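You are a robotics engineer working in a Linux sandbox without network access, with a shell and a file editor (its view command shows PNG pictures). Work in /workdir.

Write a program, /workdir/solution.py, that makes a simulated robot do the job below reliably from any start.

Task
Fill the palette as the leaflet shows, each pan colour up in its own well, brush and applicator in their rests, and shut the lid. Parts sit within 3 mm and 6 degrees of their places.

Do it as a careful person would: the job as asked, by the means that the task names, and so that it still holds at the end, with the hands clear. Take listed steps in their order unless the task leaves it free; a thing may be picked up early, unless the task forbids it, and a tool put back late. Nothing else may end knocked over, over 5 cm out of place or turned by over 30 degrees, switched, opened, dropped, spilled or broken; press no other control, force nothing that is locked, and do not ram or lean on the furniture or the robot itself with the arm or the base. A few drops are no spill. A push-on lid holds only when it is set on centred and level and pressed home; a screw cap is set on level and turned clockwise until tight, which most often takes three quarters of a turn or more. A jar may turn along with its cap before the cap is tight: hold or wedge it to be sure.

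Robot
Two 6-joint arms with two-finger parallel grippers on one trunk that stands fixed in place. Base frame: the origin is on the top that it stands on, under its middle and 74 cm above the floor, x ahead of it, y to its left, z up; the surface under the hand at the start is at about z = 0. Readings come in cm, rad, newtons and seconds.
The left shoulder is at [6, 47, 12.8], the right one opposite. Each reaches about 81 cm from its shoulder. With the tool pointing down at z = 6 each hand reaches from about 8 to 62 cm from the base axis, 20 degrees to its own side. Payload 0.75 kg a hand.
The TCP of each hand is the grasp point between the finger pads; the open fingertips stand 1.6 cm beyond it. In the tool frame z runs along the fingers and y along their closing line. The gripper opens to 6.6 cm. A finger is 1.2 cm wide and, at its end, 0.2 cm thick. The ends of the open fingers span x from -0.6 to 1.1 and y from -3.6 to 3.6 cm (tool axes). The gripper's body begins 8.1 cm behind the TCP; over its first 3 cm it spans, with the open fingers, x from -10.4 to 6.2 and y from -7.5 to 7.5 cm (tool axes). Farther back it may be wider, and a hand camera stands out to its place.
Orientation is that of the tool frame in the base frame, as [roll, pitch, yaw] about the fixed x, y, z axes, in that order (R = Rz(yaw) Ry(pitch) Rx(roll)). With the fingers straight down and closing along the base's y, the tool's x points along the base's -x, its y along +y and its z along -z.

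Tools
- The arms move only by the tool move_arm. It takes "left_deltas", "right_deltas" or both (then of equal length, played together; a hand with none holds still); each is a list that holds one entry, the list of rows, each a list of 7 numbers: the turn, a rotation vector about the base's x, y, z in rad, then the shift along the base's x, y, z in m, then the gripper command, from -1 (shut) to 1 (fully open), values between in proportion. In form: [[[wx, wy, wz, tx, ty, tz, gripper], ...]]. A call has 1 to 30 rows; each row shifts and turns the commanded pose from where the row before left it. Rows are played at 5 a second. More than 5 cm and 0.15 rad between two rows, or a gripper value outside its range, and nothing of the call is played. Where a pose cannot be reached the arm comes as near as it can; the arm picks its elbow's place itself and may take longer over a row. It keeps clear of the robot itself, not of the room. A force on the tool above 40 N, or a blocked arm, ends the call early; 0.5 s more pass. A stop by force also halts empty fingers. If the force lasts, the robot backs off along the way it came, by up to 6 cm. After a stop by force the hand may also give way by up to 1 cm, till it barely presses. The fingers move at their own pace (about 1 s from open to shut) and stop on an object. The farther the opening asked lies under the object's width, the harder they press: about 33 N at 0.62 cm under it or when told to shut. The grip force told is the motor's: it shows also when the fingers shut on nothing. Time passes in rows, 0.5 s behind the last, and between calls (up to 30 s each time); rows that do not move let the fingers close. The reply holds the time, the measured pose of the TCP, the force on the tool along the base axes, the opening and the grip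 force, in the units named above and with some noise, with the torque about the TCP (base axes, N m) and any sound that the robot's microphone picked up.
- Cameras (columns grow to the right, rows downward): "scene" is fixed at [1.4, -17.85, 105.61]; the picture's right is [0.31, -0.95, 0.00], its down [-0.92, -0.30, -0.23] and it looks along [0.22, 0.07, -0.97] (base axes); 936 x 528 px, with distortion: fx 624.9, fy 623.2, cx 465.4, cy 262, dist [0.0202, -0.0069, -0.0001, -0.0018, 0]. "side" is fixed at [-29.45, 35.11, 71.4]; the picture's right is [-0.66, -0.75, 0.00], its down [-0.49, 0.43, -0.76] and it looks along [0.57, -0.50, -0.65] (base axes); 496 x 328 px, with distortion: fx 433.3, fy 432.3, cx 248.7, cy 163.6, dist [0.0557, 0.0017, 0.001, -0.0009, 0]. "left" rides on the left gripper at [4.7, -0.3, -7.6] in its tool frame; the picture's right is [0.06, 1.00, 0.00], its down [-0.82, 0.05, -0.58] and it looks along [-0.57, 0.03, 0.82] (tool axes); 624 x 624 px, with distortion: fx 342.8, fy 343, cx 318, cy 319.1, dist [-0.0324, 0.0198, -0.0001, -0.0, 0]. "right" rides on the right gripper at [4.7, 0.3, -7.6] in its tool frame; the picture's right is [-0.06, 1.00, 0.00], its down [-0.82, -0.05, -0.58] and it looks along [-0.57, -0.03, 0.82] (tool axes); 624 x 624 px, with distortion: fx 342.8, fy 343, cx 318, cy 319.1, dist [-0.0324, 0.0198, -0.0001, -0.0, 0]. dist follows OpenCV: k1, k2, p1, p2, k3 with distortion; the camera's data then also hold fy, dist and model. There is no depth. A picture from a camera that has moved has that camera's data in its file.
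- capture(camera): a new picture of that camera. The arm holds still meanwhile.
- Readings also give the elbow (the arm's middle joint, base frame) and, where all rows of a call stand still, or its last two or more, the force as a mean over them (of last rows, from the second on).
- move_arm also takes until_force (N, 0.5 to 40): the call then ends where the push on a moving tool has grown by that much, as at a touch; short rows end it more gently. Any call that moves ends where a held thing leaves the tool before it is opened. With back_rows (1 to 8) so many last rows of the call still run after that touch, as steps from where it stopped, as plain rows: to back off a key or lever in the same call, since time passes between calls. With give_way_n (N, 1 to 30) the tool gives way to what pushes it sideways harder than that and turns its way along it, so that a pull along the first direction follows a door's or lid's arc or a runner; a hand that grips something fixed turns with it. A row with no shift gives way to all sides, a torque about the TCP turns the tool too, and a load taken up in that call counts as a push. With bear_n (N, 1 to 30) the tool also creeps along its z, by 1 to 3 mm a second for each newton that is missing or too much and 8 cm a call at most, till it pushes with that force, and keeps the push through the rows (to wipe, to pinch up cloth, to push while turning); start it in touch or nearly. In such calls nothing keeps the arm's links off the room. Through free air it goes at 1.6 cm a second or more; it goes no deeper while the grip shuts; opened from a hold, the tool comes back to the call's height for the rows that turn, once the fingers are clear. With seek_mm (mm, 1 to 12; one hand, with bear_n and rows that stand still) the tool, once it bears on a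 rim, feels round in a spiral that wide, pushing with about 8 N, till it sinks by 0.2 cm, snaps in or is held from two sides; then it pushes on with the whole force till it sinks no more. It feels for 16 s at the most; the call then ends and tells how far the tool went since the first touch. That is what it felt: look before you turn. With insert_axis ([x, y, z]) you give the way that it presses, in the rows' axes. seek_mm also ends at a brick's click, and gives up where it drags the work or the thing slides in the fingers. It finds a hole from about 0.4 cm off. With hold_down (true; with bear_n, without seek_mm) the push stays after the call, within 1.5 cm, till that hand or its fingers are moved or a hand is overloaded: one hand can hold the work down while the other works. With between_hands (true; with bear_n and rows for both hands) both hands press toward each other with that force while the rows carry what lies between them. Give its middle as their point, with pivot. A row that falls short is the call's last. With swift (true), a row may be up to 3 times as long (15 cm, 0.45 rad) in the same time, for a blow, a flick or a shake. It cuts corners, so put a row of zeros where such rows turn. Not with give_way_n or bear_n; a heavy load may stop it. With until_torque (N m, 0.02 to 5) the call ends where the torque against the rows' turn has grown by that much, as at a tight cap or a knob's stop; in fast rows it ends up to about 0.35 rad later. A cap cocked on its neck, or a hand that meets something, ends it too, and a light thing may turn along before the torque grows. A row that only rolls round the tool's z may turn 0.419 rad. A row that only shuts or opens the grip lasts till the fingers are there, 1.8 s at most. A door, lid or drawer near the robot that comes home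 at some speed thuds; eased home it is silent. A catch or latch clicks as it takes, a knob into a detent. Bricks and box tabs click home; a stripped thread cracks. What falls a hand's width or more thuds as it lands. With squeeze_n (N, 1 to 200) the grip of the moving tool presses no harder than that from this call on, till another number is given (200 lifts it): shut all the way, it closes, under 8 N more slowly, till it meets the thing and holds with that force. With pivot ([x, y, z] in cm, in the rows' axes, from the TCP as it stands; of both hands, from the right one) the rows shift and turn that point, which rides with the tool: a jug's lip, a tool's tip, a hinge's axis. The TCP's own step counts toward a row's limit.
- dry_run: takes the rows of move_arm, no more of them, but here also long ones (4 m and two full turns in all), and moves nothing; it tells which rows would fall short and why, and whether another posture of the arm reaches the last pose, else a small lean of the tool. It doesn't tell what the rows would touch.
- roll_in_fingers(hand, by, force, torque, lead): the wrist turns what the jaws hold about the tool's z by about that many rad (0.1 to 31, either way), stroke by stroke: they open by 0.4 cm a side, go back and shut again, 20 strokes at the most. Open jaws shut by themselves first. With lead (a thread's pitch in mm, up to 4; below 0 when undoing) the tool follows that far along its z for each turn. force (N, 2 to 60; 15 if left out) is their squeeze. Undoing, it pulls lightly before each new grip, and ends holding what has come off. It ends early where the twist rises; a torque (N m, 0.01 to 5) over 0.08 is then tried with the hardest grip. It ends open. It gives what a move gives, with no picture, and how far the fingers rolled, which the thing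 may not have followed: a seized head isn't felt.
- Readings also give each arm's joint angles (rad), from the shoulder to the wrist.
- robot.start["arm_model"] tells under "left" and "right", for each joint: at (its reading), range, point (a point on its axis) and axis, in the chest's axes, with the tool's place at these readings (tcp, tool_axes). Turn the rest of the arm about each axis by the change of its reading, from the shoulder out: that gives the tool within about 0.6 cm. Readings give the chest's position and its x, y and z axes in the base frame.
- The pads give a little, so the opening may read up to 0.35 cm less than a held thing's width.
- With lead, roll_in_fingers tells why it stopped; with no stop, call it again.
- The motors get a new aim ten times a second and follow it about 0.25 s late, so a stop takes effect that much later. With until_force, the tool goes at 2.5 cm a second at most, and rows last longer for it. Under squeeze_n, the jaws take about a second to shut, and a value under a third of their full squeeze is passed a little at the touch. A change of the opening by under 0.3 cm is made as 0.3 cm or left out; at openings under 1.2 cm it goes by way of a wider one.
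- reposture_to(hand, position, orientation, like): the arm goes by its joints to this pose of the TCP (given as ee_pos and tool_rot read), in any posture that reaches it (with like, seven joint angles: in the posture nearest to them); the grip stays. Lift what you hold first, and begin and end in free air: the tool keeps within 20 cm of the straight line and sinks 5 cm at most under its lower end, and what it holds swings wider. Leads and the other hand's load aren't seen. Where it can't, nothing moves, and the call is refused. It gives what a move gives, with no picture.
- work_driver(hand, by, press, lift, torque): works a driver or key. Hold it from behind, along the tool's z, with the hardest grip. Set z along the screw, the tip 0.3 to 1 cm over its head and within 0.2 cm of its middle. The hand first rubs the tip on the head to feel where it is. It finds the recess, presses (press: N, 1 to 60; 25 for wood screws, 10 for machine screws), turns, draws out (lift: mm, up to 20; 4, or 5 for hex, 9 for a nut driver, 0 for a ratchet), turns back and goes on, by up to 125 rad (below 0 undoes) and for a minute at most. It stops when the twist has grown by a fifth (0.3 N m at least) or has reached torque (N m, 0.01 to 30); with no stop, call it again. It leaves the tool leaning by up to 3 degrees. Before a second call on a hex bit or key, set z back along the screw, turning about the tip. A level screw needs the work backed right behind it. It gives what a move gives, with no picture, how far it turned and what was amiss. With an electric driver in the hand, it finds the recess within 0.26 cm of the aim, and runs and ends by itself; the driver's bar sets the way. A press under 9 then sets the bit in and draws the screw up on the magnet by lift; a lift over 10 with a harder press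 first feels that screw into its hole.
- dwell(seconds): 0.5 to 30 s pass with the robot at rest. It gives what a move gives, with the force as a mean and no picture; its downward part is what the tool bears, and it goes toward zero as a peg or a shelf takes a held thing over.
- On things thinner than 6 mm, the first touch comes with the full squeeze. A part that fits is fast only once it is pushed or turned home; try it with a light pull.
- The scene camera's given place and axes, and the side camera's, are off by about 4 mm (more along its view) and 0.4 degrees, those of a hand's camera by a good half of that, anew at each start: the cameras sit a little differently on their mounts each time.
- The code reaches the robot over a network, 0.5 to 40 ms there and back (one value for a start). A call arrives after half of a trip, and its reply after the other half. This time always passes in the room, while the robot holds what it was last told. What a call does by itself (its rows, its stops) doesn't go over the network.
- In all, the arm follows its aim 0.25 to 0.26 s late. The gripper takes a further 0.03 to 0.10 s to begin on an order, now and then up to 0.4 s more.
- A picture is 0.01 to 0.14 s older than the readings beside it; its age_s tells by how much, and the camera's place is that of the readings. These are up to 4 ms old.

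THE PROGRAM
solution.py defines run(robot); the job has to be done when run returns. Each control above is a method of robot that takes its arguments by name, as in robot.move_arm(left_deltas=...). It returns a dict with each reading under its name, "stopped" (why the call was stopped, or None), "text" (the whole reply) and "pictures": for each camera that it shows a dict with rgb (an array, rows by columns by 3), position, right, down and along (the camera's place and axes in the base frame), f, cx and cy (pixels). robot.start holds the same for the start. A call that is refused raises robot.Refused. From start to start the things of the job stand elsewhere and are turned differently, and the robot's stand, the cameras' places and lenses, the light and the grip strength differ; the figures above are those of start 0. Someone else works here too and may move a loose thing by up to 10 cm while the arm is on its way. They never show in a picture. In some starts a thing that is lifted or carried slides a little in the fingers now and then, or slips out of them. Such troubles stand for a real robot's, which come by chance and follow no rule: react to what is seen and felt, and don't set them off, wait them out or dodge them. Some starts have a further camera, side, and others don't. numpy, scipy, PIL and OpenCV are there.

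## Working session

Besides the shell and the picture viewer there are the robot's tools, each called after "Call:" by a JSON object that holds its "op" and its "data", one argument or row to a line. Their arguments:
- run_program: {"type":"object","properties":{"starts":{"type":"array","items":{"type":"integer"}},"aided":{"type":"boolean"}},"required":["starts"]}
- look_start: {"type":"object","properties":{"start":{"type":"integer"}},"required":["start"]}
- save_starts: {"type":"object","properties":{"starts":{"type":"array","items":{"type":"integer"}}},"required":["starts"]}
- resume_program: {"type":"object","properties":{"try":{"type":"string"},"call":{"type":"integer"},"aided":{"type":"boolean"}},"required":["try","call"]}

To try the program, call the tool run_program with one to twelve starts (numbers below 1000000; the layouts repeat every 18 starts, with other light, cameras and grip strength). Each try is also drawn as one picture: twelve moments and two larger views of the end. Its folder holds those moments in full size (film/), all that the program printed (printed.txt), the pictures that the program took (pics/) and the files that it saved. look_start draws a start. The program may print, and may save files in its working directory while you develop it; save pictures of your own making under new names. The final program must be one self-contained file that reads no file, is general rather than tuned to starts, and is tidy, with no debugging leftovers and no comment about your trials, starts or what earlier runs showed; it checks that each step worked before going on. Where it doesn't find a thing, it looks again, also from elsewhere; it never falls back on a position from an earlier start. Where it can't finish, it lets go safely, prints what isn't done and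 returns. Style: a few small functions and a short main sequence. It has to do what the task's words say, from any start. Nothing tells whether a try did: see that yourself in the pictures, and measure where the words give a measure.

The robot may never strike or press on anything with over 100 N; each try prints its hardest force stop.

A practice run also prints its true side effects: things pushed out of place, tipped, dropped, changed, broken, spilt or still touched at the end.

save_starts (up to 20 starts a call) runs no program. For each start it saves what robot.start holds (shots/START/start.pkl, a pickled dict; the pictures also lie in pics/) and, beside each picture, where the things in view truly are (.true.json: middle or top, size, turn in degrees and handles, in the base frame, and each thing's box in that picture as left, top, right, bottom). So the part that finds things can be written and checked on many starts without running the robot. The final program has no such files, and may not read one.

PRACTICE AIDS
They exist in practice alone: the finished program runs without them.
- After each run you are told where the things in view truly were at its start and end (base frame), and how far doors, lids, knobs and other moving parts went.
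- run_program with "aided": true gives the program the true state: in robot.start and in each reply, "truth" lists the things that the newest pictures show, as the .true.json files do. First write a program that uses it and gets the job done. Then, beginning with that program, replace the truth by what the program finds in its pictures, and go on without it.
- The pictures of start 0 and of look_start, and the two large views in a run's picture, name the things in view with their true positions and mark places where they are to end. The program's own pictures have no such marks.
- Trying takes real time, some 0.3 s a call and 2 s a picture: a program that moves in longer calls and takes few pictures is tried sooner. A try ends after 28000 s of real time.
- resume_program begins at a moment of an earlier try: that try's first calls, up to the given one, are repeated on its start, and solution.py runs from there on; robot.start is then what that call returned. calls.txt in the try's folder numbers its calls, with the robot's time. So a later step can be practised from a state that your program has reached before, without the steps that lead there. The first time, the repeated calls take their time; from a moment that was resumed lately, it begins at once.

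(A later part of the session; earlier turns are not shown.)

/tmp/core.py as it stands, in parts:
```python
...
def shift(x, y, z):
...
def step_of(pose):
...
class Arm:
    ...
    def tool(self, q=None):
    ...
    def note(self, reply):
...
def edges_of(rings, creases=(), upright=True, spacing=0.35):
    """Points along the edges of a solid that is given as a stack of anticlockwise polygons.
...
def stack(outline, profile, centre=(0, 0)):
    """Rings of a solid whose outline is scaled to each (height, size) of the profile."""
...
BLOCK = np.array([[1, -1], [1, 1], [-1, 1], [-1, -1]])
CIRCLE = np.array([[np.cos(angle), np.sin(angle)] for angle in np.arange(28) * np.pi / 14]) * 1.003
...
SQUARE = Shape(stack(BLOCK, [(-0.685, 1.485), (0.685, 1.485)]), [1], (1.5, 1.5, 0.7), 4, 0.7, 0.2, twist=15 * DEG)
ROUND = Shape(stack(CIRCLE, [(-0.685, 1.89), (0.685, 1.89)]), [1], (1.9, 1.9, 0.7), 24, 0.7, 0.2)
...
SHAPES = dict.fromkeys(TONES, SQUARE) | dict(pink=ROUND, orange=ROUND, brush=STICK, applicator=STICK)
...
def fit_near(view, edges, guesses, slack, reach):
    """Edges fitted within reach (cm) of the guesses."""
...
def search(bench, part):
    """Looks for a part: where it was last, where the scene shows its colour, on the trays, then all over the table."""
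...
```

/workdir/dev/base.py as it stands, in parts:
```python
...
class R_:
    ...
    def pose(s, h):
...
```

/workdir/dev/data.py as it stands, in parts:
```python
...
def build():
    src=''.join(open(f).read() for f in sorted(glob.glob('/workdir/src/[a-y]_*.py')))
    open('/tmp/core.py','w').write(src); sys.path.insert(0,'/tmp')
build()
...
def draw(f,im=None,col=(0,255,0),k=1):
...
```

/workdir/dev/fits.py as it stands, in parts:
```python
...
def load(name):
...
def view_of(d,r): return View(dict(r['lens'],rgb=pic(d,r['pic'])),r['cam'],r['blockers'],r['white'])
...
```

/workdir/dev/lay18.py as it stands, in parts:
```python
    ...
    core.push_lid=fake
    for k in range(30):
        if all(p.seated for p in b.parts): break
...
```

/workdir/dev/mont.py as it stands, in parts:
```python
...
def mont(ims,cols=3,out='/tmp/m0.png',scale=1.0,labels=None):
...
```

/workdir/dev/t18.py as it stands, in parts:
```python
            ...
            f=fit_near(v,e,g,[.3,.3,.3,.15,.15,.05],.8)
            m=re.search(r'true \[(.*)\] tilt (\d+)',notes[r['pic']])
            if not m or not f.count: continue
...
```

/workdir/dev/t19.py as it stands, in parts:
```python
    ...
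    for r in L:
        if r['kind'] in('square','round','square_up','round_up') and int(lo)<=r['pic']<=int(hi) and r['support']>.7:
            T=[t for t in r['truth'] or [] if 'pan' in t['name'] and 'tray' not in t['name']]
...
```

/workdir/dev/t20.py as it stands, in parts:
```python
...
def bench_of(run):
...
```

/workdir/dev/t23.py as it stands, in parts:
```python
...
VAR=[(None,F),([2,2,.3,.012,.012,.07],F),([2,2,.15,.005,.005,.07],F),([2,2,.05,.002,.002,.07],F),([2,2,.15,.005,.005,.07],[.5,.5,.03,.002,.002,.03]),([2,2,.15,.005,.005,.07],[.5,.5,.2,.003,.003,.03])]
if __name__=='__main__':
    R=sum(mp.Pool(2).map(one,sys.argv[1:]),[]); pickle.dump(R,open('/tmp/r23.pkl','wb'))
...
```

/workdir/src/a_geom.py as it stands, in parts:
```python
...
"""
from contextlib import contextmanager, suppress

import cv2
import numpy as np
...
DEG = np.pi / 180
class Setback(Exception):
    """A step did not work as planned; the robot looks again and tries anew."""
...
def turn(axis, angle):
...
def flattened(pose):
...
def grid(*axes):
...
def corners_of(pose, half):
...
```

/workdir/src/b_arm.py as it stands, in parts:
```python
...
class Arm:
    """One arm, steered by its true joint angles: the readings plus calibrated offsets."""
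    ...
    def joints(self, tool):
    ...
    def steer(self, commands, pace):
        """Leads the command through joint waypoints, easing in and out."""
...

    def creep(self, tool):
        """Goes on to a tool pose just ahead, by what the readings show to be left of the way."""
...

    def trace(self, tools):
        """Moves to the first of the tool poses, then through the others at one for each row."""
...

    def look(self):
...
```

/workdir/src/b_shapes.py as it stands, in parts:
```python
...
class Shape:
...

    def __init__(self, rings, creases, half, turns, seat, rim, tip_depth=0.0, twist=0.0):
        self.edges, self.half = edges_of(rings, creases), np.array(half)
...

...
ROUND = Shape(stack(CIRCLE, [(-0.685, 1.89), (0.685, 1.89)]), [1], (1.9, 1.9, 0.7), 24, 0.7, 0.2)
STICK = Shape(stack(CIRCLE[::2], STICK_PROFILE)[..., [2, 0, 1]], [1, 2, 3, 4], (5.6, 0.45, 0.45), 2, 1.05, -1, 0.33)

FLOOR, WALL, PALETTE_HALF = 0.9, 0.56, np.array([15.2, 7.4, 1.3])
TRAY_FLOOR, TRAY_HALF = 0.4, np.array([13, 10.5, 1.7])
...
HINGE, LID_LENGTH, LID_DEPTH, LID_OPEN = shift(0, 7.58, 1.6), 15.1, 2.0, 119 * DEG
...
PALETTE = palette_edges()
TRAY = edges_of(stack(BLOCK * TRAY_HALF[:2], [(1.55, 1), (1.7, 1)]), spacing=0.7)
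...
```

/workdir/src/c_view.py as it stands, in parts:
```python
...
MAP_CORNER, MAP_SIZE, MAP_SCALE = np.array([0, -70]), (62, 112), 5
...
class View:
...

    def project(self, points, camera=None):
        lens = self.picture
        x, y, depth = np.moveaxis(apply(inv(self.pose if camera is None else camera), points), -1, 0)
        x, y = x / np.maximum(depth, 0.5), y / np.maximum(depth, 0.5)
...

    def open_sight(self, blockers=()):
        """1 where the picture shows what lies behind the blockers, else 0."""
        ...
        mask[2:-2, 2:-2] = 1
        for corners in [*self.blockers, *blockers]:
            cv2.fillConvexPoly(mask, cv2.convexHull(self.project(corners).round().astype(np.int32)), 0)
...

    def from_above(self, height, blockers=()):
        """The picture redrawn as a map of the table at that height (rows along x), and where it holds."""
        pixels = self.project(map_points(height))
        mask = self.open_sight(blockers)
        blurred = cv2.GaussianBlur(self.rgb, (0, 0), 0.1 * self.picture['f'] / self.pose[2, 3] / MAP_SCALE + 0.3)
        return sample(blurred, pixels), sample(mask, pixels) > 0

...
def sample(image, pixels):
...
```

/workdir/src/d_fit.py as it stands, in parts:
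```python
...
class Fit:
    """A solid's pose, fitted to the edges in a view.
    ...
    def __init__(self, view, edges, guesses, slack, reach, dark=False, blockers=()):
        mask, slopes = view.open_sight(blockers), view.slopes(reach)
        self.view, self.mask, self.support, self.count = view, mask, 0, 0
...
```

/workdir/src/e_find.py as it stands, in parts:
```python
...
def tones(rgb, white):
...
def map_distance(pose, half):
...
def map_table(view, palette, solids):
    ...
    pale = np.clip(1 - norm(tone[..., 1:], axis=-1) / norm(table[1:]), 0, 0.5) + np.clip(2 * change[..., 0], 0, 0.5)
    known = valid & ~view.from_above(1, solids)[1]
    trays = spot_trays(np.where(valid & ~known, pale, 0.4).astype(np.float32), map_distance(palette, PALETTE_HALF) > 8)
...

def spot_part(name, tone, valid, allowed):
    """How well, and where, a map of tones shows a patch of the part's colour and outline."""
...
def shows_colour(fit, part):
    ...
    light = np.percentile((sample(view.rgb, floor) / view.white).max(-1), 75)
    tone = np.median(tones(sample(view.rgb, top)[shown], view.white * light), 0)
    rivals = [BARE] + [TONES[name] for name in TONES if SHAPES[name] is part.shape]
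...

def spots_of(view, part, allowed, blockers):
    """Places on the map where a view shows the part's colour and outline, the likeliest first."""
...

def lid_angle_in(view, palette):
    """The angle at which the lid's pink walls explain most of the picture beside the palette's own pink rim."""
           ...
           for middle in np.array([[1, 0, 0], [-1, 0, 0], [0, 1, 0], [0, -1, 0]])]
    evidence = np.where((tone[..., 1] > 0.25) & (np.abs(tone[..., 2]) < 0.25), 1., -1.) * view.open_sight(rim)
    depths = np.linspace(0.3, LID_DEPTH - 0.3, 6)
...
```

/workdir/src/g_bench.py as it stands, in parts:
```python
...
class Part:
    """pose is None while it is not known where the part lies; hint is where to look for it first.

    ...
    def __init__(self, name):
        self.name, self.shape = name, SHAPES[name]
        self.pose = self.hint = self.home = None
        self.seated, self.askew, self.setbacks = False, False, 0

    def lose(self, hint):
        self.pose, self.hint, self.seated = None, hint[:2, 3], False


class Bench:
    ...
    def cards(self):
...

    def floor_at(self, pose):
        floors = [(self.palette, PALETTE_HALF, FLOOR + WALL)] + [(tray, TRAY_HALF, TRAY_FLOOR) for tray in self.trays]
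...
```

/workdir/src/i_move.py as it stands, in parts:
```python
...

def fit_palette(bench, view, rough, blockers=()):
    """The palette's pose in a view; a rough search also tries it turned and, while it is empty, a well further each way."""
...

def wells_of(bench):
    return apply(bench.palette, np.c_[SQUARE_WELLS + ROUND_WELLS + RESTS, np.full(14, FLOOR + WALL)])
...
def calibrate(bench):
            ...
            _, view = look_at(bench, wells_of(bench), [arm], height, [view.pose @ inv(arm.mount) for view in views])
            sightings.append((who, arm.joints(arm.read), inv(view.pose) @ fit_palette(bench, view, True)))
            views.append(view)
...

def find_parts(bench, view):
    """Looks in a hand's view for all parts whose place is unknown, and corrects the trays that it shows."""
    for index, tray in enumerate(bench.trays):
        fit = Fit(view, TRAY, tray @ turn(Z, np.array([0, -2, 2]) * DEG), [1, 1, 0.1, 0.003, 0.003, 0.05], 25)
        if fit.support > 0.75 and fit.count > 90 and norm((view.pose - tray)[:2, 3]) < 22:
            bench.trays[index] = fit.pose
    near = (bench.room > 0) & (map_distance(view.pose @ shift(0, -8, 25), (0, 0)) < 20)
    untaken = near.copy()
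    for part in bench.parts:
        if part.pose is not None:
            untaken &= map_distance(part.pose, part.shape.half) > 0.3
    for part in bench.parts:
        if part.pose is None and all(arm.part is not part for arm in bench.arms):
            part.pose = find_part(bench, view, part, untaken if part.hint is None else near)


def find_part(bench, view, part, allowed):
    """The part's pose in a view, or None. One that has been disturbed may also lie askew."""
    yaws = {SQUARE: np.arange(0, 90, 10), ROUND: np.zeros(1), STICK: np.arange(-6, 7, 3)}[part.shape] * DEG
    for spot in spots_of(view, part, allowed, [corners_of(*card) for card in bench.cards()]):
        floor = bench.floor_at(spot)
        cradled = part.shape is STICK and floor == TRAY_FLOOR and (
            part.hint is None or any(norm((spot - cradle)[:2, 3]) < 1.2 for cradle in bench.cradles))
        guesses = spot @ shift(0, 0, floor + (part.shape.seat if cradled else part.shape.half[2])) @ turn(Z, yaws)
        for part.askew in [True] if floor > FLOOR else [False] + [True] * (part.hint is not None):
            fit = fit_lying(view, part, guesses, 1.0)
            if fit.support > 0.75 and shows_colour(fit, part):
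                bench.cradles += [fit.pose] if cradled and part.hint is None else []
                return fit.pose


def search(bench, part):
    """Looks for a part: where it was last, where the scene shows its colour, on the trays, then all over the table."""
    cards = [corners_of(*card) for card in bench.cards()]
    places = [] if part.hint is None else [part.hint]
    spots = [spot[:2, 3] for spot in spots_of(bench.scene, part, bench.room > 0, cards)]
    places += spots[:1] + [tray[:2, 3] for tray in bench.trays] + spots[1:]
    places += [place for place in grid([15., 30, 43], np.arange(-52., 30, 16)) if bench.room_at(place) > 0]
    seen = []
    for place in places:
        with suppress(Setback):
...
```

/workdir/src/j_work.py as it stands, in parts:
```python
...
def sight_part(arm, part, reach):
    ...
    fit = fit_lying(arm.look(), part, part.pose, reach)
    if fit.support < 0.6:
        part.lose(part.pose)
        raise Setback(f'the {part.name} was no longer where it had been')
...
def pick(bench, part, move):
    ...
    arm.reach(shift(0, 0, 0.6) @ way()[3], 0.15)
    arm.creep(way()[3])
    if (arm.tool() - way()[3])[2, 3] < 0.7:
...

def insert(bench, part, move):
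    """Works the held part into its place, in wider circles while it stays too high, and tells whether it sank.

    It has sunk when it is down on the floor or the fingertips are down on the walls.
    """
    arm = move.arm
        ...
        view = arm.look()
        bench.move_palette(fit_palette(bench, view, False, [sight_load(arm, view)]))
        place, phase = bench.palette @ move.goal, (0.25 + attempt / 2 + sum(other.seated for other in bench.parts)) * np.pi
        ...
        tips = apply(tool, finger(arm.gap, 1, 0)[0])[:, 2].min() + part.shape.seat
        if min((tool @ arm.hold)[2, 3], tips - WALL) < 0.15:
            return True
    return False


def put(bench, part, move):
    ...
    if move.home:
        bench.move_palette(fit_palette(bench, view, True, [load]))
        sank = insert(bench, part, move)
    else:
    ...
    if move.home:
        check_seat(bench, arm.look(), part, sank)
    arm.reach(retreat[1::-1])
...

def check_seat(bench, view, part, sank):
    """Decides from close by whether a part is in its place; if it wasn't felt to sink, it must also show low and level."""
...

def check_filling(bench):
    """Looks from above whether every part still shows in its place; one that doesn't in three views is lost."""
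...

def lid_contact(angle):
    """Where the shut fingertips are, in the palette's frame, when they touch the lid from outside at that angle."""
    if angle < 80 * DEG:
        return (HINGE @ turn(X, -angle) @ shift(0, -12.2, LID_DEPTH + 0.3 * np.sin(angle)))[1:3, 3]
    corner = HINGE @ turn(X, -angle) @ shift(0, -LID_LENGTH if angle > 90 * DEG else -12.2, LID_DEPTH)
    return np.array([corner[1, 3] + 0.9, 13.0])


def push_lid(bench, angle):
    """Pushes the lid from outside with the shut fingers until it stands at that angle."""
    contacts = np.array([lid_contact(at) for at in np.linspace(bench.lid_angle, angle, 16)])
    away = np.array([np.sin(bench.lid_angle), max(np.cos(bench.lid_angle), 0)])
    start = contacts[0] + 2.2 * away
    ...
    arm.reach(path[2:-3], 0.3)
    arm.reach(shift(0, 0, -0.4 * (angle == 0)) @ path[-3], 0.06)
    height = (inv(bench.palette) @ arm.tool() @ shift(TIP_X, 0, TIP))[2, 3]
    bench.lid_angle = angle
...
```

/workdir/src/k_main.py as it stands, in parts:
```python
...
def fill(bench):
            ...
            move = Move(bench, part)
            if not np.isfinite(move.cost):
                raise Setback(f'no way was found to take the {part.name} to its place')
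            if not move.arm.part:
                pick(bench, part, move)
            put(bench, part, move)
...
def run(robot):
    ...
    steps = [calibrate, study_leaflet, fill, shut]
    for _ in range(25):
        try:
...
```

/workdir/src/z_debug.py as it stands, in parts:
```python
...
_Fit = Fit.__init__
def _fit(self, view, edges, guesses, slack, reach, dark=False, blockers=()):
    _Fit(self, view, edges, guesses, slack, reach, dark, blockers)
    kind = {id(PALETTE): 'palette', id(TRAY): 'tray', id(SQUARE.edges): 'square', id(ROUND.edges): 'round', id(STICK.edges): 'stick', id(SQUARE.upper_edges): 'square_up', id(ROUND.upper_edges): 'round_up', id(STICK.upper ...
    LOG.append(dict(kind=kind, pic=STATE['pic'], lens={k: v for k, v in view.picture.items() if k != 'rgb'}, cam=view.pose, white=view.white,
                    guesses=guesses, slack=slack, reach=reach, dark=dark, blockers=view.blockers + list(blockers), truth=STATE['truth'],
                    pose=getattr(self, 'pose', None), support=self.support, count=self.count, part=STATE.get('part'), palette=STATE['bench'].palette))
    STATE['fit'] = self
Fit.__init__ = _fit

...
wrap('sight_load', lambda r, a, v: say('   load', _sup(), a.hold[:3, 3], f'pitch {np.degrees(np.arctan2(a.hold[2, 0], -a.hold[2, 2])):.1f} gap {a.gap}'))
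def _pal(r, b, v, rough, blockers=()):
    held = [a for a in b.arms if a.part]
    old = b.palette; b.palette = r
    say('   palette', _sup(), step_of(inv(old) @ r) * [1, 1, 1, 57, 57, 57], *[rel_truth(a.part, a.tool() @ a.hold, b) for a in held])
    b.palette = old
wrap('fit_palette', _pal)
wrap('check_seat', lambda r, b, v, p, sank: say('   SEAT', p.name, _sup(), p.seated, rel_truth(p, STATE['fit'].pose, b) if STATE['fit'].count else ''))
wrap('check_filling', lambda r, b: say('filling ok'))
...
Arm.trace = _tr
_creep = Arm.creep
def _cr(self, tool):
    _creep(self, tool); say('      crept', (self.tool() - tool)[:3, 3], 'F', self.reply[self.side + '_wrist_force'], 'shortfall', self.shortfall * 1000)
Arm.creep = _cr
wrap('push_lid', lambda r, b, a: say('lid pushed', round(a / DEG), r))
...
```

```bash
cd /workdir; cat > dev/m8.py <<'E'
from data import *
import re
class A(Arm):
    def __init__(s,side): s.side=side; s.base=shift(6,47 if side=='left' else -47,12.8)
R=[]
for run in sys.argv[1:]:
    M=[l for l in pickle.load(open(f'../runs/{run}/log.pkl','rb')) if l['kind']=='move']
    cr=[np.array(m.split(),float) for m in re.findall(r'crept \[(.*?)\]',open(f'../runs/{run}/note.txt').read())]; i=0
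    for p,l,n in zip(M,M[1:],M[2:]):
        if l['pace']==.15 and p['pace']==.4 and len(p['path'])==1 and l['call']-p['call']==1:
            a=A(l['side']); g=a.tool(l['path'][-1])[:3,3]-(0,0,.6)
            R.append([norm(g[:2]-a.base[:2,3]),(a.tool(p['q'])[:3,3]-g)[2]-1.5,(a.tool(l['q0'])[:3,3]-g)[2]-1.5,(a.tool(l['q'])[:3,3]-g)[2]-.6,cr[i][2],(a.tool(n['q0'])[:3,3]-g)[2],(a.tool(l['command']+l['offset'])-a.tool(l['q']))[2,3]]); i+=1
R=np.array(R); R=R[np.argsort(R[:,0])]; print('reach hover hover2 first crept gripped cmd-lead')
for c in np.array_split(R,5): print(c.mean(0),c.std(0))
print(np.corrcoef(R.T).round(2))
E
dev/pd m8.py 023_start{6,9,10,11,12,13}
```

```text
reach hover hover2 first crept gripped cmd-lead
[23.01 -0.04 -0.04 -0.08 -0.01 -0.1   0.01] [2.97 0.06 0.06 0.06 0.06 0.06 0.12]
[32.95 -0.03 -0.03 -0.11 -0.03 -0.12  0.13] [2.54 0.06 0.06 0.08 0.09 0.07 0.12]
[38.49 -0.   -0.   -0.15 -0.05 -0.11  0.25] [2.07 0.11 0.11 0.09 0.09 0.08 0.1 ]
[43.95 -0.04 -0.04 -0.15 -0.05 -0.14  0.32] [1.86 0.1  0.1  0.09 0.09 0.09 0.1 ]
[59.66  0.02  0.02 -0.09 -0.06 -0.13  1.15] [5.94 0.18 0.18 0.2  0.24 0.24 0.85]
[[ 1.    0.16  0.16 -0.02 -0.14 -0.05  0.75]
 [ 0.16  1.    1.   -0.05 -0.29 -0.03  0.17]
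 [ 0.16  1.    1.   -0.05 -0.29 -0.03  0.17]
 [-0.02 -0.05 -0.05  1.   -0.02 -0.24 -0.03]
 [-0.14 -0.29 -0.29 -0.02  1.    0.69  0.03]
 [-0.05 -0.03 -0.03 -0.24  0.69  1.    0.32]
 [ 0.75  0.17  0.17 -0.03  0.03  0.32  1.  ]]
```

```bash
cd /workdir; cat > dev/t24.py <<'E'
from t23 import *
VIS={SQUARE:edges_of(stack(BLOCK,[(-.14,1.54),(0.685,1.485)]),spacing=.2),ROUND:edges_of(stack(CIRCLE,[(-.19,1.94),(0.685,1.89)]),spacing=.2)}
def one(run):
    d,L=load(run); out=[]; notes={int(l.split()[0][1:]):l for l in open(d+'/note.txt') if 'SEAT' in l}
    for r in L:
        if r['kind'] in('square_up','round_up') and r['slack'][0]==0.3 and r['pic'] in notes:
            m=re.search(r'true \[(.*)\] tilt (\d+)',notes[r['pic']])
            if not m: continue
            v=view_of(d,r); g=r['guesses']; e=VIS[SHAPES[r['part']]]
            a=fit_near(v,e,g,[.05,.05,.05,.01,.01,.02],.05); b=fit_near(v,e,g,[.15,.15,.2,.1,.1,.03],.2)
            s=lambda f: step_of(inv(g)@f.pose)*[1,1,1,57,57,57] if f.count else np.full(6,9)
            out.append((run[4:],r['pic'],r['part'],float(m[1].split()[2])>.12,a.support,s(a)[:3],b.support,s(b)[:5],m[1]))
    return out
if __name__=='__main__':
    R=sum(mp.Pool(2).map(one,sys.argv[1:]),[])
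    for r in sorted(R,key=lambda r:r[4]):
        if r[3] or r[4]<.85 or norm(r[7][3:5])>4.5: print(*r[:3],'OUT' if r[3] else '   ','%.2f'%r[4],r[5],'| %.2f'%r[6],r[7],'t%.0f'%norm(r[7][3:5]),r[8] if r[3] else '')
    S=[r for r in R if not r[3]]; print(len(S),np.mean([r[7] for r in S],0),np.std([r[7] for r in S],0))
E
time dev/pd t24.py 023_start6 023_start9 023_start10 023_start11 023_start12 023_start13 022_start3 022_start4 022_start5
```

```text
start4 131 orange OUT 0.42 [ 0.13 -0.09  0.01] | 0.56 [ 0.14 -0.13  0.33 -2.72 -4.52] t5 0.34 0.26 1.5 
start12 81 pink OUT 0.46 [-0.14  0.02 -0.02] | 1.00 [-0.29 -0.06  0.38 -2.77  4.42] t5 -0.03  0.12  0.3 
start4 71 black OUT 0.54 [-0.18 -0.01  0.01] | 0.85 [-0.31  0.03  0.47 -0.3   3.63] t4 -0.    0.57  0.3 
start13 114 brown     0.63 [-0.1   0.04  0.07] | 1.00 [-0.09  0.01  0.34  0.6  -0.27] t1 
start4 36 green     0.63 [-0.05 -0.02  0.01] | 0.97 [-0.19 -0.01  0.28 -4.43 -0.79] t5 
start5 53 black     0.63 [0.11 0.03 0.06] | 0.95 [ 0.11  0.    0.3  -0.25  0.55] t1 
start13 48 black     0.66 [0.02 0.04 0.02] | 0.97 [-0.2   0.02  0.25  1.05  3.99] t4 
start4 46 blue OUT 0.67 [-0.06 -0.05 -0.08] | 0.56 [-0.06 -0.02 -0.06 -6.61 -3.24] t7 -0.54  0.22  0.6 
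start4 123 orange OUT 0.69 [0.   0.1  0.03] | 0.83 [-0.17  0.45  0.34 -1.44 -5.41] t6 0.41 0.16 0.5 
start4 28 brown     0.69 [-0.04  0.06 -0.02] | 1.00 [-0.03  0.04  0.35  1.74  2.8 ] t3 
start3 55 teal OUT 0.72 [-0.05 -0.04 -0.06] | 0.70 [-0.03 -0.01 -0.13  1.73 -0.16] t2 -0.43 -0.51  0.6 
start6 44 blue     0.73 [-0.04 -0.01  0.  ] | 0.90 [-0.01 -0.01  0.05  0.25 -4.86] t5 
start11 49 red     0.73 [-0.07  0.01 -0.01] | 0.75 [-0.11 -0.05  0.26 -2.91 -0.86] t3 
start4 62 black OUT 0.75 [-0.12 -0.01 -0.04] | 0.97 [-0.21 -0.17  0.21 -1.79  5.2 ] t5 -0.08  0.15  0.3 
start3 17 cream OUT 0.76 [-0.09  0.06  0.02] | 0.83 [-0.37 -0.03  0.37 -5.22  1.11] t5 -0.04  0.2   0.3 
start9 56 red OUT 0.77 [-0.08  0.03  0.  ] | 0.80 [ 0.28  0.18  0.2   0.34 -0.15] t0  0.   -0.38  0.3 
start9 62 red     0.77 [-0.08 -0.01  0.05] | 0.93 [-0.12  0.02  0.21 -0.08 -1.87] t2 
start10 58 purple     0.77 [ 0.02  0.03 -0.02] | 0.73 [-0.01  0.06  0.05  2.2  -1.59] t3 
start10 73 grey     0.77 [-0.11 -0.06  0.02] | 0.93 [-0.16 -0.04  0.22 -0.15 -3.34] t3 
start11 34 blue     0.77 [ 0.01 -0.01 -0.02] | 1.00 [ 0.06  0.   -0.06  1.6  -9.62] t10 
start9 20 gold     0.79 [ 0.07 -0.    0.03] | 0.86 [-0.07 -0.   -0.02 -0.16 -4.85] t5 
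start3 22 brown     0.79 [-0.1  -0.03  0.05] | 0.77 [-0.11 -0.06  0.14 -2.75  0.09] t3 
start5 40 green     0.79 [-0.13 -0.01  0.  ] | 0.85 [-0.17  0.03  0.31  0.53 -0.77] t1 
start6 55 black     0.80 [-0.12  0.04  0.08] | 0.89 [ 0.05  0.01  0.39 -0.56 -5.51] t6 
start6 81 grey     0.80 [0.09 0.02 0.09] | 0.96 [ 0.24  0.04  0.13  1.82 -1.92] t3 
start13 38 green     0.80 [-0.05 -0.02  0.01] | 0.89 [-0.07  0.05  0.28  1.14 -2.4 ] t3 
start11 69 orange     0.81 [ 0.05 -0.04 -0.03] | 0.88 [ 0.06 -0.02 -0.07  1.74 -4.37] t5 
start6 49 black     0.82 [-0.09  0.06  0.03] | 0.99 [-0.19  0.03  0.24  0.03  3.49] t3 
start3 71 pink     0.83 [-0.07  0.05  0.07] | 0.93 [-0.08  0.05  0.24 -0.05 -1.62] t2 
start3 61 teal     0.85 [-0.   -0.01 -0.08] | 0.97 [-0.1   0.03  0.1   0.34  5.9 ] t6 
start4 106 grey     0.85 [-0.03 -0.02 -0.02] | 0.94 [-0.04 -0.02 -0.06  0.24  3.49] t4 
start11 19 cream     0.86 [-0.11  0.03  0.06] | 0.90 [-0.02  0.01 -0.05 -0.71 -7.88] t8 
start12 53 purple     0.87 [-0.09 -0.01 -0.02] | 0.94 [-0.08  0.    0.02  0.95 -5.77] t6 
start5 68 teal OUT 0.88 [0.   0.09 0.05] | 1.00 [ 0.03  0.22  0.42 10.96 -5.53] t12  0.2  -0.07  0.3 
start9 43 black     0.89 [-0.1  -0.03  0.01] | 0.94 [-0.17 -0.19  0.17 -1.93  4.69] t5 
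start13 68 teal OUT 0.90 [-0.16 -0.07  0.11] | 0.96 [-0.17 -0.07  0.17 -0.35 -2.88] t3 -0.03  0.21  0.3 
start6 60 purple     0.90 [-0.01 -0.04 -0.01] | 0.96 [-0.25 -0.1   0.42 -0.79  5.38] t5 
start10 86 orange OUT 0.91 [-0.13 -0.03 -0.05] | 0.94 [-0.16 -0.03 -0.01 -0.28  4.68] t5 -0.01 -0.04  0.3 
start3 38 purple     0.93 [-0.03  0.04 -0.02] | 0.96 [-0.08  0.04  0.05  0.26  4.74] t5 
start4 78 black     0.93 [-0.01  0.07 -0.11] | 0.93 [-0.22 -0.15  0.27 -2.06  7.81] t8 
start10 35 brown     0.94 [-0.12 -0.03  0.04] | 0.88 [-0.16  0.05  0.23  5.6   1.18] t6 
start3 66 grey     0.94 [-0.12  0.02  0.06] | 0.94 [ 0.08  0.    0.23 -1.05 -6.79] t7 
start6 36 green     0.96 [-0.03  0.04  0.06] | 0.88 [-0.13 -0.01  0.23 -3.01 -4.87] t6 
start13 95 orange     0.97 [ 0.01 -0.02 -0.04] | 1.00 [ 0.03 -0.02 -0.07 -0.1  -5.15] t5 
start10 25 cream     0.97 [-0.04  0.01 -0.05] | 0.97 [-0.03  0.   -0.09 -0.54 -4.63] t5 
start3 33 black     0.97 [-0.02 -0.04 -0.03] | 0.92 [-0.16 -0.21  0.23 -0.29  6.35] t6 
start10 43 green     0.99 [-0.15 -0.05  0.02] | 0.99 [-0.08 -0.04 -0.09  0.29  4.74] t5 
start13 90 pink     0.99 [ 0.    0.01 -0.05] | 1.00 [ 0.01  0.01 -0.06 -0.15 -4.51] t5 
start10 48 blue     1.00 [-0.12 -0.03  0.06] | 0.90 [-0.12 -0.04  0.04  0.08  4.57] t5 
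start3 28 green     1.00 [-0.01 -0.05  0.03] | 0.96 [-0.12 -0.04  0.17  0.76 -5.03] t5 
106 [-0.04 -0.    0.09 -0.02 -0.8 ] [0.11 0.05 0.16 1.57 3.02]
real	0m6.247s
user	0m10.546s
sys	0m0.589s
```

```bash
cd /workdir; for r in 6 9 10 11 13; do grep -B3 "lid pushed" runs/023_start$r/note.txt | grep "reach err\|!!\|lid push" | cut -c1-110; done; awk '$0 ~ / (79[89]|80[0-9]|81[0-9])\./' runs/023_start13/calls.txt | cut -c1-260 | head; ls runs/023_start13/film; cat > dev/m9.py <<'E'
from data import *
class A(Arm):
    def __init__(s,side): s.side=side; s.base=shift(6,47 if side=='left' else -47,12.8)
L=pickle.load(open(f'../runs/{sys.argv[1]}/log.pkl','rb')); lo,hi=map(int,sys.argv[2:4])
for l in L:
    if l['kind']=='move' and lo<=l['call']<=hi:
        a=A(l['side']); print(l['call'],l['side'],l['pace'],len(l['path']),a.tool(l['q0'])[:3,3],'->',a.tool(l['q'])[:3,3],'axes x',a.tool(l['q'])[:3,0],'z',a.tool(l['q'])[:3,2],l['q'],l['force'])
E
```

```text
p113   855s    !! move_arm None thud
p113   855s       reach err [ 0.01 -0.04  0.  ] F [1.2, -5.5, 8.4]
p113   857s lid pushed 0 3.209140563555109
p100   743s       reach err [ 0.01 -0.13 -0.06] F [0.6, 0.8, 1.9]
p100   745s lid pushed 0 3.1416111906940793
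p98   763s    !! move_arm None thud
p98   763s       reach err [ 0.17 -0.    0.26] F [0.0, -1.4, 10.0]
p98   765s lid pushed 0 3.4563626990283582
p79   603s       reach err [ 0.05 -0.07  0.02] F [-2.4, -4.4, -0.3]
p79   606s lid pushed 97 13.02632895859855
p85   661s       reach err [ 0.03 -0.01  0.03] F [0.6, 1.2, 2.4]
p85   663s lid pushed 0 3.229626521168886
p115   902s       reach err [ 0.04 -0.1  -0.02] F [-0.5, -0.4, 2.5]
p115   904s lid pushed 0 3.1826999990931046
433 798.5 s move_arm
434 798.5 s capture
435 800.7 s move_arm
436 807.0 s move_arm
437 811.0 s move_arm
438 812.9 s move_arm
439 814.9 s move_arm
440 816.1 s reposture_to
00_0s.png
01_49s.png
02_77s.png
03_118s.png
04_165s.png
05_242s.png
06_306s.png
07_428s.png
08_589s.png
09_747s.png
10_820s.png
11_908s.png
```

```bash
cd /workdir; dev/pd m9.py 023_start13 433 446; python -c "
import cv2,numpy as np
a=[cv2.imread('runs/023_start13/film/'+f) for f in ('09_747s.png','10_820s.png')]
cv2.imwrite('/tmp/m0.png',np.hstack(a))"
```

```text
433 left 0.2 1 [23.96 -9.11  3.15] -> [23.98 -9.18  4.58] axes x [ 0.95 -0.26  0.17] z [ 0.16 -0.05 -0.99] [-1.31  1.1   0.55  0.15  1.4   2.09] [0.2, -4.8, -2.8]
435 left 0.4 2 [23.92 -9.19  4.57] -> [22.9  -8.79 10.52] axes x [ 0.95 -0.26  0.17] z [ 0.16 -0.05 -0.99] [-1.33  1.06  0.44  0.15  1.56  2.09] [0.4, -1.3, -3.3]
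436 left 1.0 3 [22.9  -8.79 10.52] -> [28.26 50.02 28.23] axes x [-1.    0.01 -0.  ] z [ 0. -0. -1.] [ 0.13 -0.23  1.61 -0.    1.76  0.15] [3.6, -0.1, 3.0]
437 right 1.0 3 [ 24.   -63.64  28.01] -> [ 24.58 -34.27  21.93] axes x [-0.29 -0.96 -0.  ] z [ 0.01  0.   -1.  ] [ 0.6  -0.25  1.84 -0.    1.55 -0.67] [-0.9, -1.5, 0.1]
438 right 0.4 1 [ 24.58 -34.27  21.93] -> [ 24.53 -34.22  14.61] axes x [-0.27 -0.96  0.01] z [ 0.   -0.01 -1.  ] [ 0.61 -0.21  2.05 -0.01  1.3  -0.68] [0.4, -0.4, 2.2]
441 right 1.0 3 [ 25.39 -30.08  16.21] -> [ 23.78 -64.05  28.15] axes x [-0.77  0.64 -0.01] z [ 0.01 -0.   -1.  ] [-0.77 -0.17  1.56  0.    1.74 -0.08] [-1.7, 1.6, -0.8]
443 right 1.0 3 [ 23.78 -64.05  28.15] -> [ 32.47 -35.45   7.9 ] axes x [-0.11  0.76  0.64] z [-0.09  0.63 -0.77] [-0.04  0.19  2.1   0.76  1.14  0.96] [0.2, -0.4, 2.1]
445 right 0.4 2 [ 32.44 -35.45   7.88] -> [ 31.88 -31.83   3.15] axes x [-0.11  0.76  0.64] z [-0.09  0.63 -0.77] [0.09 0.3  2.17 0.9  0.94 0.87] [0.9, 0.2, 2.6]
```

View /tmp/m0.png

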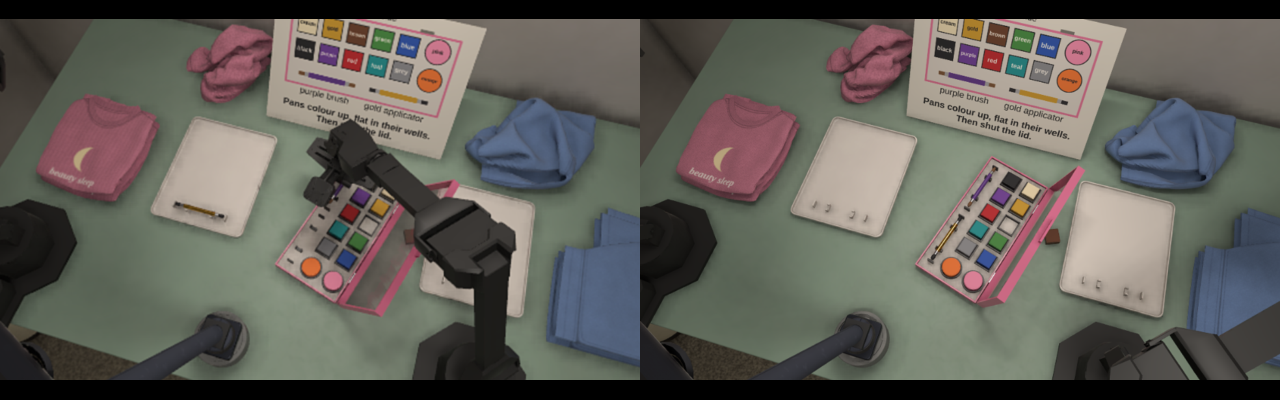

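```bash
cd /workdir; python - <<'E'
def sub(f,a,b):
    s=open(f).read(); assert s.count(a)==1,(f,a,s.count(a)); open(f,'w').write(s.replace(a,b))
def between(f,a,b,new):
    s=open(f).read(); i=s.index(a); j=s.index(b,i) if b else len(s); open(f,'w').write(s[:i]+new+s[j:])
between('src/b_arm.py','    def creep','    def trace','''    def sink(self, height):
        """Goes on straight down to a height just below, by what the readings show to be left of the way."""
        goal = shift(0, 0, height - self.tool()[2, 3]) @ self.tool()
        self.steer([self.command + self.joints(goal) - self.q], 0.15)

''')
f='src/b_shapes.py'
sub(f,"turns, seat, rim, tip_depth=0.0, twist=0.0):","turns, seat, rim, tip_depth=-0.2, twist=0.0):")
sub(f,"2, 1.05, -1, 0.33)","2, 1.05, -1, 0.2)")

f='src/e_find.py'
sub(f,'''def spot_part(name''','''def lit_tones(rgb, floor_white):
    """Tones for the light on the floor round them. What glares beyond that is cream, washed out by the light."""
    tone = tones(rgb, floor_white)
    glaring = (tone[..., :1] > 0.22) & (norm(tone[..., 1:], axis=-1, keepdims=True) < 0.14)
    return np.where(glaring, np.float32(TONES['cream']), tone)


def spot_part(name''')
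sub(f,"np.median(tones(sample(view.rgb, top)[shown], view.white * light), 0)","np.median(lit_tones(sample(view.rgb, top)[shown], view.white * light), 0)")
between(f,'def spots_of','def lid_angle_in','''def spots_of(view, part, allowed):
    """Places on the map where a view shows the part's colour and outline, and how clearly; the likeliest first."""
    picture, valid = view.from_above(2 * part.shape.half[2] + TRAY_FLOOR)
    light = (picture / view.white).max(-1)
    for smoothing in (cv2.MORPH_CLOSE, cv2.MORPH_OPEN):
        light = cv2.morphologyEx(light, smoothing, np.ones((5 * MAP_SCALE,) * 2))
    tone = lit_tones(picture, view.white * np.maximum(light, 0.4)[..., None])
    for _ in range(3):
        score, spot = spot_part(part.name, tone, valid, allowed & valid)
        if score < 0.15:
            return
        yield spot, score
        allowed = allowed & (map_distance(spot, part.shape.half) > 1)


''')
sub(f,'''    known = valid & ~view.from_above(1, solids)[1]''','''    known = valid & ~view.behind(solids).from_above(1)[1]''')
f='src/c_view.py'
sub(f,'''    def project(self''','''    def behind(self, blockers):
        """The same view with more things in the way."""
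        view = copy(self)
        view.blockers = [*self.blockers, *blockers]
        return view

    def project(self''')
sub(f,"def project(self, points, camera=None):","def project(self, points):")
sub(f,"inv(self.pose if camera is None else camera)","inv(self.pose)")
sub(f,"def open_sight(self, blockers=()):","def open_sight(self):")
sub(f,"for corners in [*self.blockers, *blockers]:","for corners in self.blockers:")
sub(f,"def from_above(self, height, blockers=()):","def from_above(self, height):")
sub(f,'''        mask = self.open_sight(blockers)
''','')
sub(f,"sample(mask, pixels) > 0","sample(self.open_sight(), pixels) > 0")
sub('src/a_geom.py',"suppress\n","suppress\nfrom copy import copy\n")
sub('src/e_find.py',"view.open_sight(rim)","view.behind(rim).open_sight()")
f='src/d_fit.py'
sub(f,"reach, dark=False, blockers=()):","reach, dark=False):")
sub(f,"view.open_sight(blockers)","view.open_sight()")

f='src/g_bench.py'
sub(f,"hint is where to look for it first.","losses are the places where it went missing.")
sub(f,'''        self.pose = self.hint = self.home = None
        self.seated, self.askew, self.setbacks = False, False, 0

    def lose(self, hint):
        self.pose, self.hint, self.seated = None, hint[:2, 3], False
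''','''        self.pose = self.home = None
        self.seated, self.askew, self.setbacks, self.losses = False, False, 0, []

    def lose(self, pose):
        self.pose, self.seated = None, False
        self.losses.append(pose[:2, 3])
''')
sub(f,'''    def floor_at''','''    def screens(self):
        """The corners of the lid and the leaflet, whose colours must not be taken for parts."""
        return [corners_of(pose, half + 0.4) for pose, half in (self.lid(), *self.cards())]

    def floor_at''')

f='src/i_move.py'
between(f,'def fit_palette','def wells_of','''UNCALIBRATED, ROUGH, FINE = [2, 2, 1, 0.07, 0.07, 0.07], [2, 2, 0.15, 0.007, 0.007, 0.07], [0.5, 0.5, 0.08, 0.003, 0.003, 0.03]


def fit_palette(bench, view, slack):
    """The palette's pose in a view. Unless it is finely known, it is also tried turned, and a well further each way."""
    def fit_from(middle, reach, yaws=(0,)):
        seated = [corners_of(middle @ part.home, part.shape.half + 0.05) for part in bench.parts if part.seated]
        pixels = int(reach * view.picture['f'] / view.pose[2, 3])
        return Fit(view.behind(seated), PALETTE, middle @ turn(Z, np.array(yaws) * DEG), slack, pixels, True)

    def improved(best, steps, enough, reach):
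        middle = start
        if best.support > 0.4:
            middle = best.pose if slack is UNCALIBRATED else start @ flattened(inv(start) @ best.pose)
        for step in steps:
            if best.support < enough:
                fit = fit_from(middle @ shift(*step, 0), reach)
                best = fit if fit.support > best.support + 0.04 and fit.count > 0.8 * best.count else best
        return best
    start = bench.palette if slack is FINE else flattened(bench.palette)
    if slack is FINE:
        best = fit_from(start, 0.8)
    else:
        best = fit_from(start, 0.7 + 0.09 * view.pose[2, 3], (0, -6, -3, 3, 6))
        best = improved(best, grid([0, -4.6, 4.6], [0, -4.75, 4.75]), 0.9, 2.3 if slack is UNCALIBRATED else 0.8)
    best = improved(best, grid([0, -0.3, 0.3], [0, -0.3, 0.3]), 0.8, 0.6)
    if best.support < (0.6 if slack is FINE else 0.7) or best.count < 40:
        raise Setback('the palette was not where it was expected')
    return best.pose


''')
sub(f,"fit_palette(bench, view, True)","fit_palette(bench, view, UNCALIBRATED)")
between(f,'def find_parts',None,'''def find_parts(bench, view):
    """Looks in a hand's view for all parts whose place is unknown, and corrects the trays that it shows."""
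    view = view.behind(bench.screens())
    for index, tray in enumerate(bench.trays):
        fit = Fit(view, TRAY, tray @ turn(Z, np.array([0, -2, 2]) * DEG), [1, 1, 0.1, 0.003, 0.003, 0.05], 25)
        if fit.support > 0.75 and fit.count > 90 and norm((view.pose - tray)[:2, 3]) < 22:
            bench.trays[index] = fit.pose
    near = (bench.room > 0) & (map_distance(view.pose @ shift(0, -8, 25), (0, 0)) < 20)
    untaken = near & (map_distance(bench.palette, PALETTE_HALF) > 0.5)
    for part in bench.parts:
        if part.pose is not None:
            untaken &= map_distance(part.pose, part.shape.half) > 0.3
    for part in bench.parts:
        if part.pose is None and all(arm.part is not part for arm in bench.arms):
            part.pose = find_part(bench, view, part, near if part.losses else untaken)


def find_part(bench, view, part, allowed):
    """The part's pose in a view, or None. One that went missing may lie askew, but not where that happened twice."""
    yaws = {SQUARE: np.arange(0, 90, 10), ROUND: np.zeros(1), STICK: np.arange(-6, 7, 3)}[part.shape] * DEG
    for spot, clearness in spots_of(view, part, allowed):
        if sum(norm(spot[:2, 3] - place) < 1.5 for place in part.losses) > 1:
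            continue
        floor = bench.floor_at(spot)
        cradled = part.shape is STICK and floor == TRAY_FLOOR and (
            not part.losses or any(norm((spot - cradle)[:2, 3]) < 1.2 for cradle in bench.cradles))
        guesses = spot @ shift(0, 0, floor + (part.shape.seat if cradled else part.shape.half[2])) @ turn(Z, yaws)
        for part.askew in [True] if floor > FLOOR else [False, True] if part.losses else [False]:
            fit = fit_lying(view, part, guesses, 1.0)
            if fit.support > (0.6 if clearness > 0.6 and not part.losses else 0.72) and shows_colour(fit, part):
                bench.cradles += [fit.pose] if cradled and not part.losses else []
                return fit.pose


def search(bench, part):
    """Looks for a part: where it was last, where the scene shows its colour, on the trays, then all over the table."""
    spots = [spot[:2, 3] for spot, _ in spots_of(bench.scene.behind(bench.screens()), part, bench.room > 0)]
    places = part.losses[-1:] + spots[:1] + [tray[:2, 3] for tray in bench.trays] + spots
    places += [place for place in grid([15., 30, 43], np.arange(-52., 30, 16)) if bench.room_at(place) > 0]
    seen = []
    for place in places:
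        with suppress(Setback):
            arm, view = look_at(bench, np.array([[*place, 1]]), bench.arms, 20, seen[-3:])
            seen.append(arm.tool())
            find_parts(bench, view)
        if part.pose is not None:
            return
    del part.losses[:-1]
    raise Setback(f'the {part.name} was not found')
''')

f='src/j_work.py'
sub(f,"    if fit.support < 0.6:\n        part.lose","    if fit.support < 0.55:\n        part.lose")
sub(f,"arm.creep(way()[3])","arm.sink(way()[3][2, 3])")
sub(f,'''def insert(bench, part, move):
    """Works the held part into its place, in wider circles while it stays too high, and tells whether it sank.

    It has sunk when it is down on the floor or the fingertips are down on the walls.
    """''','''def insert(bench, part, move):
    """Works the held part into its place, in wider circles while it stays too high, and returns how high it stays.

    It can go no lower than to where the fingertips are down on the walls.
    """''')
sub(f,"fit_palette(bench, view, False, [sight_load(arm, view)])","fit_palette(bench, view.behind([sight_load(arm, view)]), FINE)")
sub(f,'''        if min((tool @ arm.hold)[2, 3], tips - WALL) < 0.15:
            return True
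    return False
''','''        height = min((tool @ arm.hold)[2, 3], tips - WALL + 0.05)
        if height < 0.1:
            break
    return height
''')
sub(f,"fit_palette(bench, view, True, [load]))\n        sank = insert","fit_palette(bench, view.behind([load]), ROUGH))\n        height = insert")
sub(f,"check_seat(bench, arm.look(), part, sank)","check_seat(bench, arm.look(), part, height)")
between(f,'def check_seat','def check_filling','''def check_seat(bench, view, part, height):
    """Decides whether a part has gone in: one that is left on a wall stayed high, or shows off its place."""
    with suppress(Setback):
        place = inv(bench.palette) @ part.pose
        bench.move_palette(fit_palette(bench, view.behind([corners_of(part.pose, part.shape.half + 0.3)]), FINE))
        part.pose = bench.palette @ place
    near, far = (fit_near(view, part.shape.upper_edges, part.pose, [0.3, 0.3, 0.05, 0.01, 0.01, 0.05], reach)
                 for reach in (0.15, 0.8))
    fit = far if far.support > near.support + 0.1 else near
    if fit.support < 0.35:
        return part.lose(part.pose)
    off = np.abs(inv(part.pose) @ fit.pose)[:2, 3] / (1 + 0.1 * part.setbacks)
    part.seated = height < 0.16 + 0.06 * part.setbacks and all(off < ((0.45, 0.25) if part.shape is STICK else (0.2, 0.28)))
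    if not part.seated:
        part.pose = shift(0, 0, part.pose[2, 3] + 0.15) @ flattened(fit.pose)


''')
sub(f,"fit_palette(bench, view, True))","fit_palette(bench, view, ROUGH))")
between(f,'def lid_contact','def push_lid','''def lid_contact(angle):
    """Where the shut fingertips are, in the palette's frame, when they touch the lid from outside at that angle.

    They ride with the lid, just short of its free edge.
    """
    lid = HINGE @ turn(X, -angle)
    if angle > 80 * DEG:
        return (lid @ shift(0, -LID_LENGTH, LID_DEPTH))[1:3, 3] + (0.9, -1.2)
    return (lid @ shift(0, -12.4 - np.sin(angle), LID_DEPTH + 0.3 * np.sin(angle)))[1:3, 3]


''')
sub(f,'''    arm.reach(shift(0, 0, -0.4 * (angle == 0)) @ path[-3], 0.06)
''','''    arm.reach(path[-3], 0.08)
    if angle == 0:
        arm.reach(shift(0, 0, -0.8) @ path[-3], 0.015)
''')
f='src/k_main.py'
sub(f,'''            if not np.isfinite(move.cost):
''','''            if not np.isfinite(move.cost):
                if part.setbacks > 2 and part.pose is not None:
                    part.lose(part.pose)
''')
sub(f,"range(25)","range(30)")

f='src/z_debug.py'
sub(f,"reach, dark=False, blockers=()):\n    _Fit(self, view, edges, guesses, slack, reach, dark, blockers)","reach, dark=False):\n    _Fit(self, view, edges, guesses, slack, reach, dark)")
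sub(f,"view.blockers + list(blockers)","view.blockers")
sub(f,"def _pal(r, b, v, rough, blockers=()):","def _pal(r, b, v, slack):")
sub(f,"    old = b.palette; b.palette = r\n","    old = b.palette; b.palette = r; STATE['fit'] = [f for f in STATE['fits'] if getattr(f, 'pose', None) is r][0]\n")
sub(f,"    STATE['fit'] = self\n","    STATE['fit'] = self; STATE['fits'] = STATE.get('fits', [])[-25:] + [self]\n")
sub(f,"_creep = Arm.creep","_creep = Arm.sink")
sub(f,"say('      crept', (self.tool() - tool)[:3, 3],","say('      crept', self.tool()[2:3, 3] - tool,")
sub(f,"Arm.creep = _cr","Arm.sink = _cr")
sub(f,"lambda r, b, v, p, sank: say('   SEAT', p.name, _sup(), p.seated, rel_truth(p, STATE['fit'].pose, b) if STATE['fit'].count else ''))",
 "lambda r, b, v, p, h: say('   SEAT', p.name, _sup(), p.seated, rel_truth(p, STATE['fit'].pose, b) if STATE['fit'].count else '', f'h {h:.2f}'))")
E
dev/build; python dev/names.py; grep -n "hint" src/*.py
sed -i 's/    sp={p.name.*/    sp={p.name:[round(float(norm(s[:2,3]-T[p.name]["centre"][:2]))) for s,_ in spots_of(b.scene.behind(b.screens()),p,b.room>0)] for p in b.parts if p.name in T}/' dev/t20.py
(dev/pd t20.py 023_start6 023_start9 023_start10 023_start11 022_start5 & dev/pd t20.py 023_start12 023_start13 022_start3 022_start4; wait)
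```

```text
1570 solution.py
undefined [] unused []
023_start12  FALSE:10:pink FALSE:11:cream | scene {}
023_start13  | scene {}
022_start3  | scene {'gold': [11, 10, 12]}
022_start4  | scene {}
[79  0  2]Traceback (most recent call last):
  File "/workdir/dev/t20.py", line 1, in <module>
    from fits import *
  File "/workdir/dev/fits.py", line 4, in <module>
    EDGES=dict(square_up=SQUARE.upper_edges,round_up=ROUND.upper_edges,stick_up=STICK.upper_edges,palette=PALETTE,tray=TRAY,square=SQUARE.edges,round=ROUND.edges,stick=STICK.edges)
                         ^^^^^^
NameError: name 'SQUARE' is not defined
```

```bash
cd /workdir; sed -i "s#open('/tmp/core.py','w').write(src); sys.path.insert(0,'/tmp')#open(f'/tmp/core{os.getpid()}','w').write(src); os.replace(f'/tmp/core{os.getpid()}','/tmp/core.py'); sys.path.insert(0,'/tmp')#" dev/data.py
cat > dev/t25.py <<'E'
from t20 import *
d,L,b,rs,T=bench_of('023_start12'); ims=[]
for k,n in ((10,'pink'),(11,'cream')):
    r=[r for r in rs if r['pic']==k][0]; v=view_of(d,r)
    for p in b.parts: p.pose=None
    find_parts(b,v); p=[p for p in b.parts if p.name==n][0]; f=fit_lying(v.behind(b.screens()),p,p.pose,.2); print(p.pose[:3,3],f.support,f.count,b.room_at(p.pose[:3,3]),[(s[:2,3],c) for s,c in spots_of(v.behind(b.screens()),p,b.room>0)])
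    im=draw(f); im[v.behind(b.screens()).open_sight()==0]//=2; ims.append(im)
ims.append(np.dstack([np.clip(b.room*20,0,255).astype(np.uint8)]*3)[::-1,::-1].copy())
mont(ims,cols=3,labels=['10','11','room'],scale=.8)
E
(dev/pd t20.py 023_start6 023_start9 023_start10 023_start11 022_start5 & dev/pd t25.py; wait)
```

```text
[53.02 24.07  0.7 ] 0.75 61 0.0 [(array([52. , 23.8]), 0.4698818624019623), (array([24.8, 31.6]), 0.36840498447418213), (array([52.2, 20. ]), 0.3556605577468872)]
[38.21  0.98  0.7 ] 0.75 47 22.568995 [(array([ 44.6, -37.2]), 0.7657707929611206), (array([ 22. , -21.2]), 0.5599794387817383), (array([17.4, 40.4]), 0.2830323874950409)]
023_start6  | scene {'gold': [10, 1, 11]}
023_start9  | scene {}
023_start10  | scene {}
023_start11  miss:8:brown | scene {'applicator': [10, 11, 12]}
022_start5  miss:8:brown miss:8:purple miss:12:brown | scene {'purple': [13, 11]}
[111   4   0]
```

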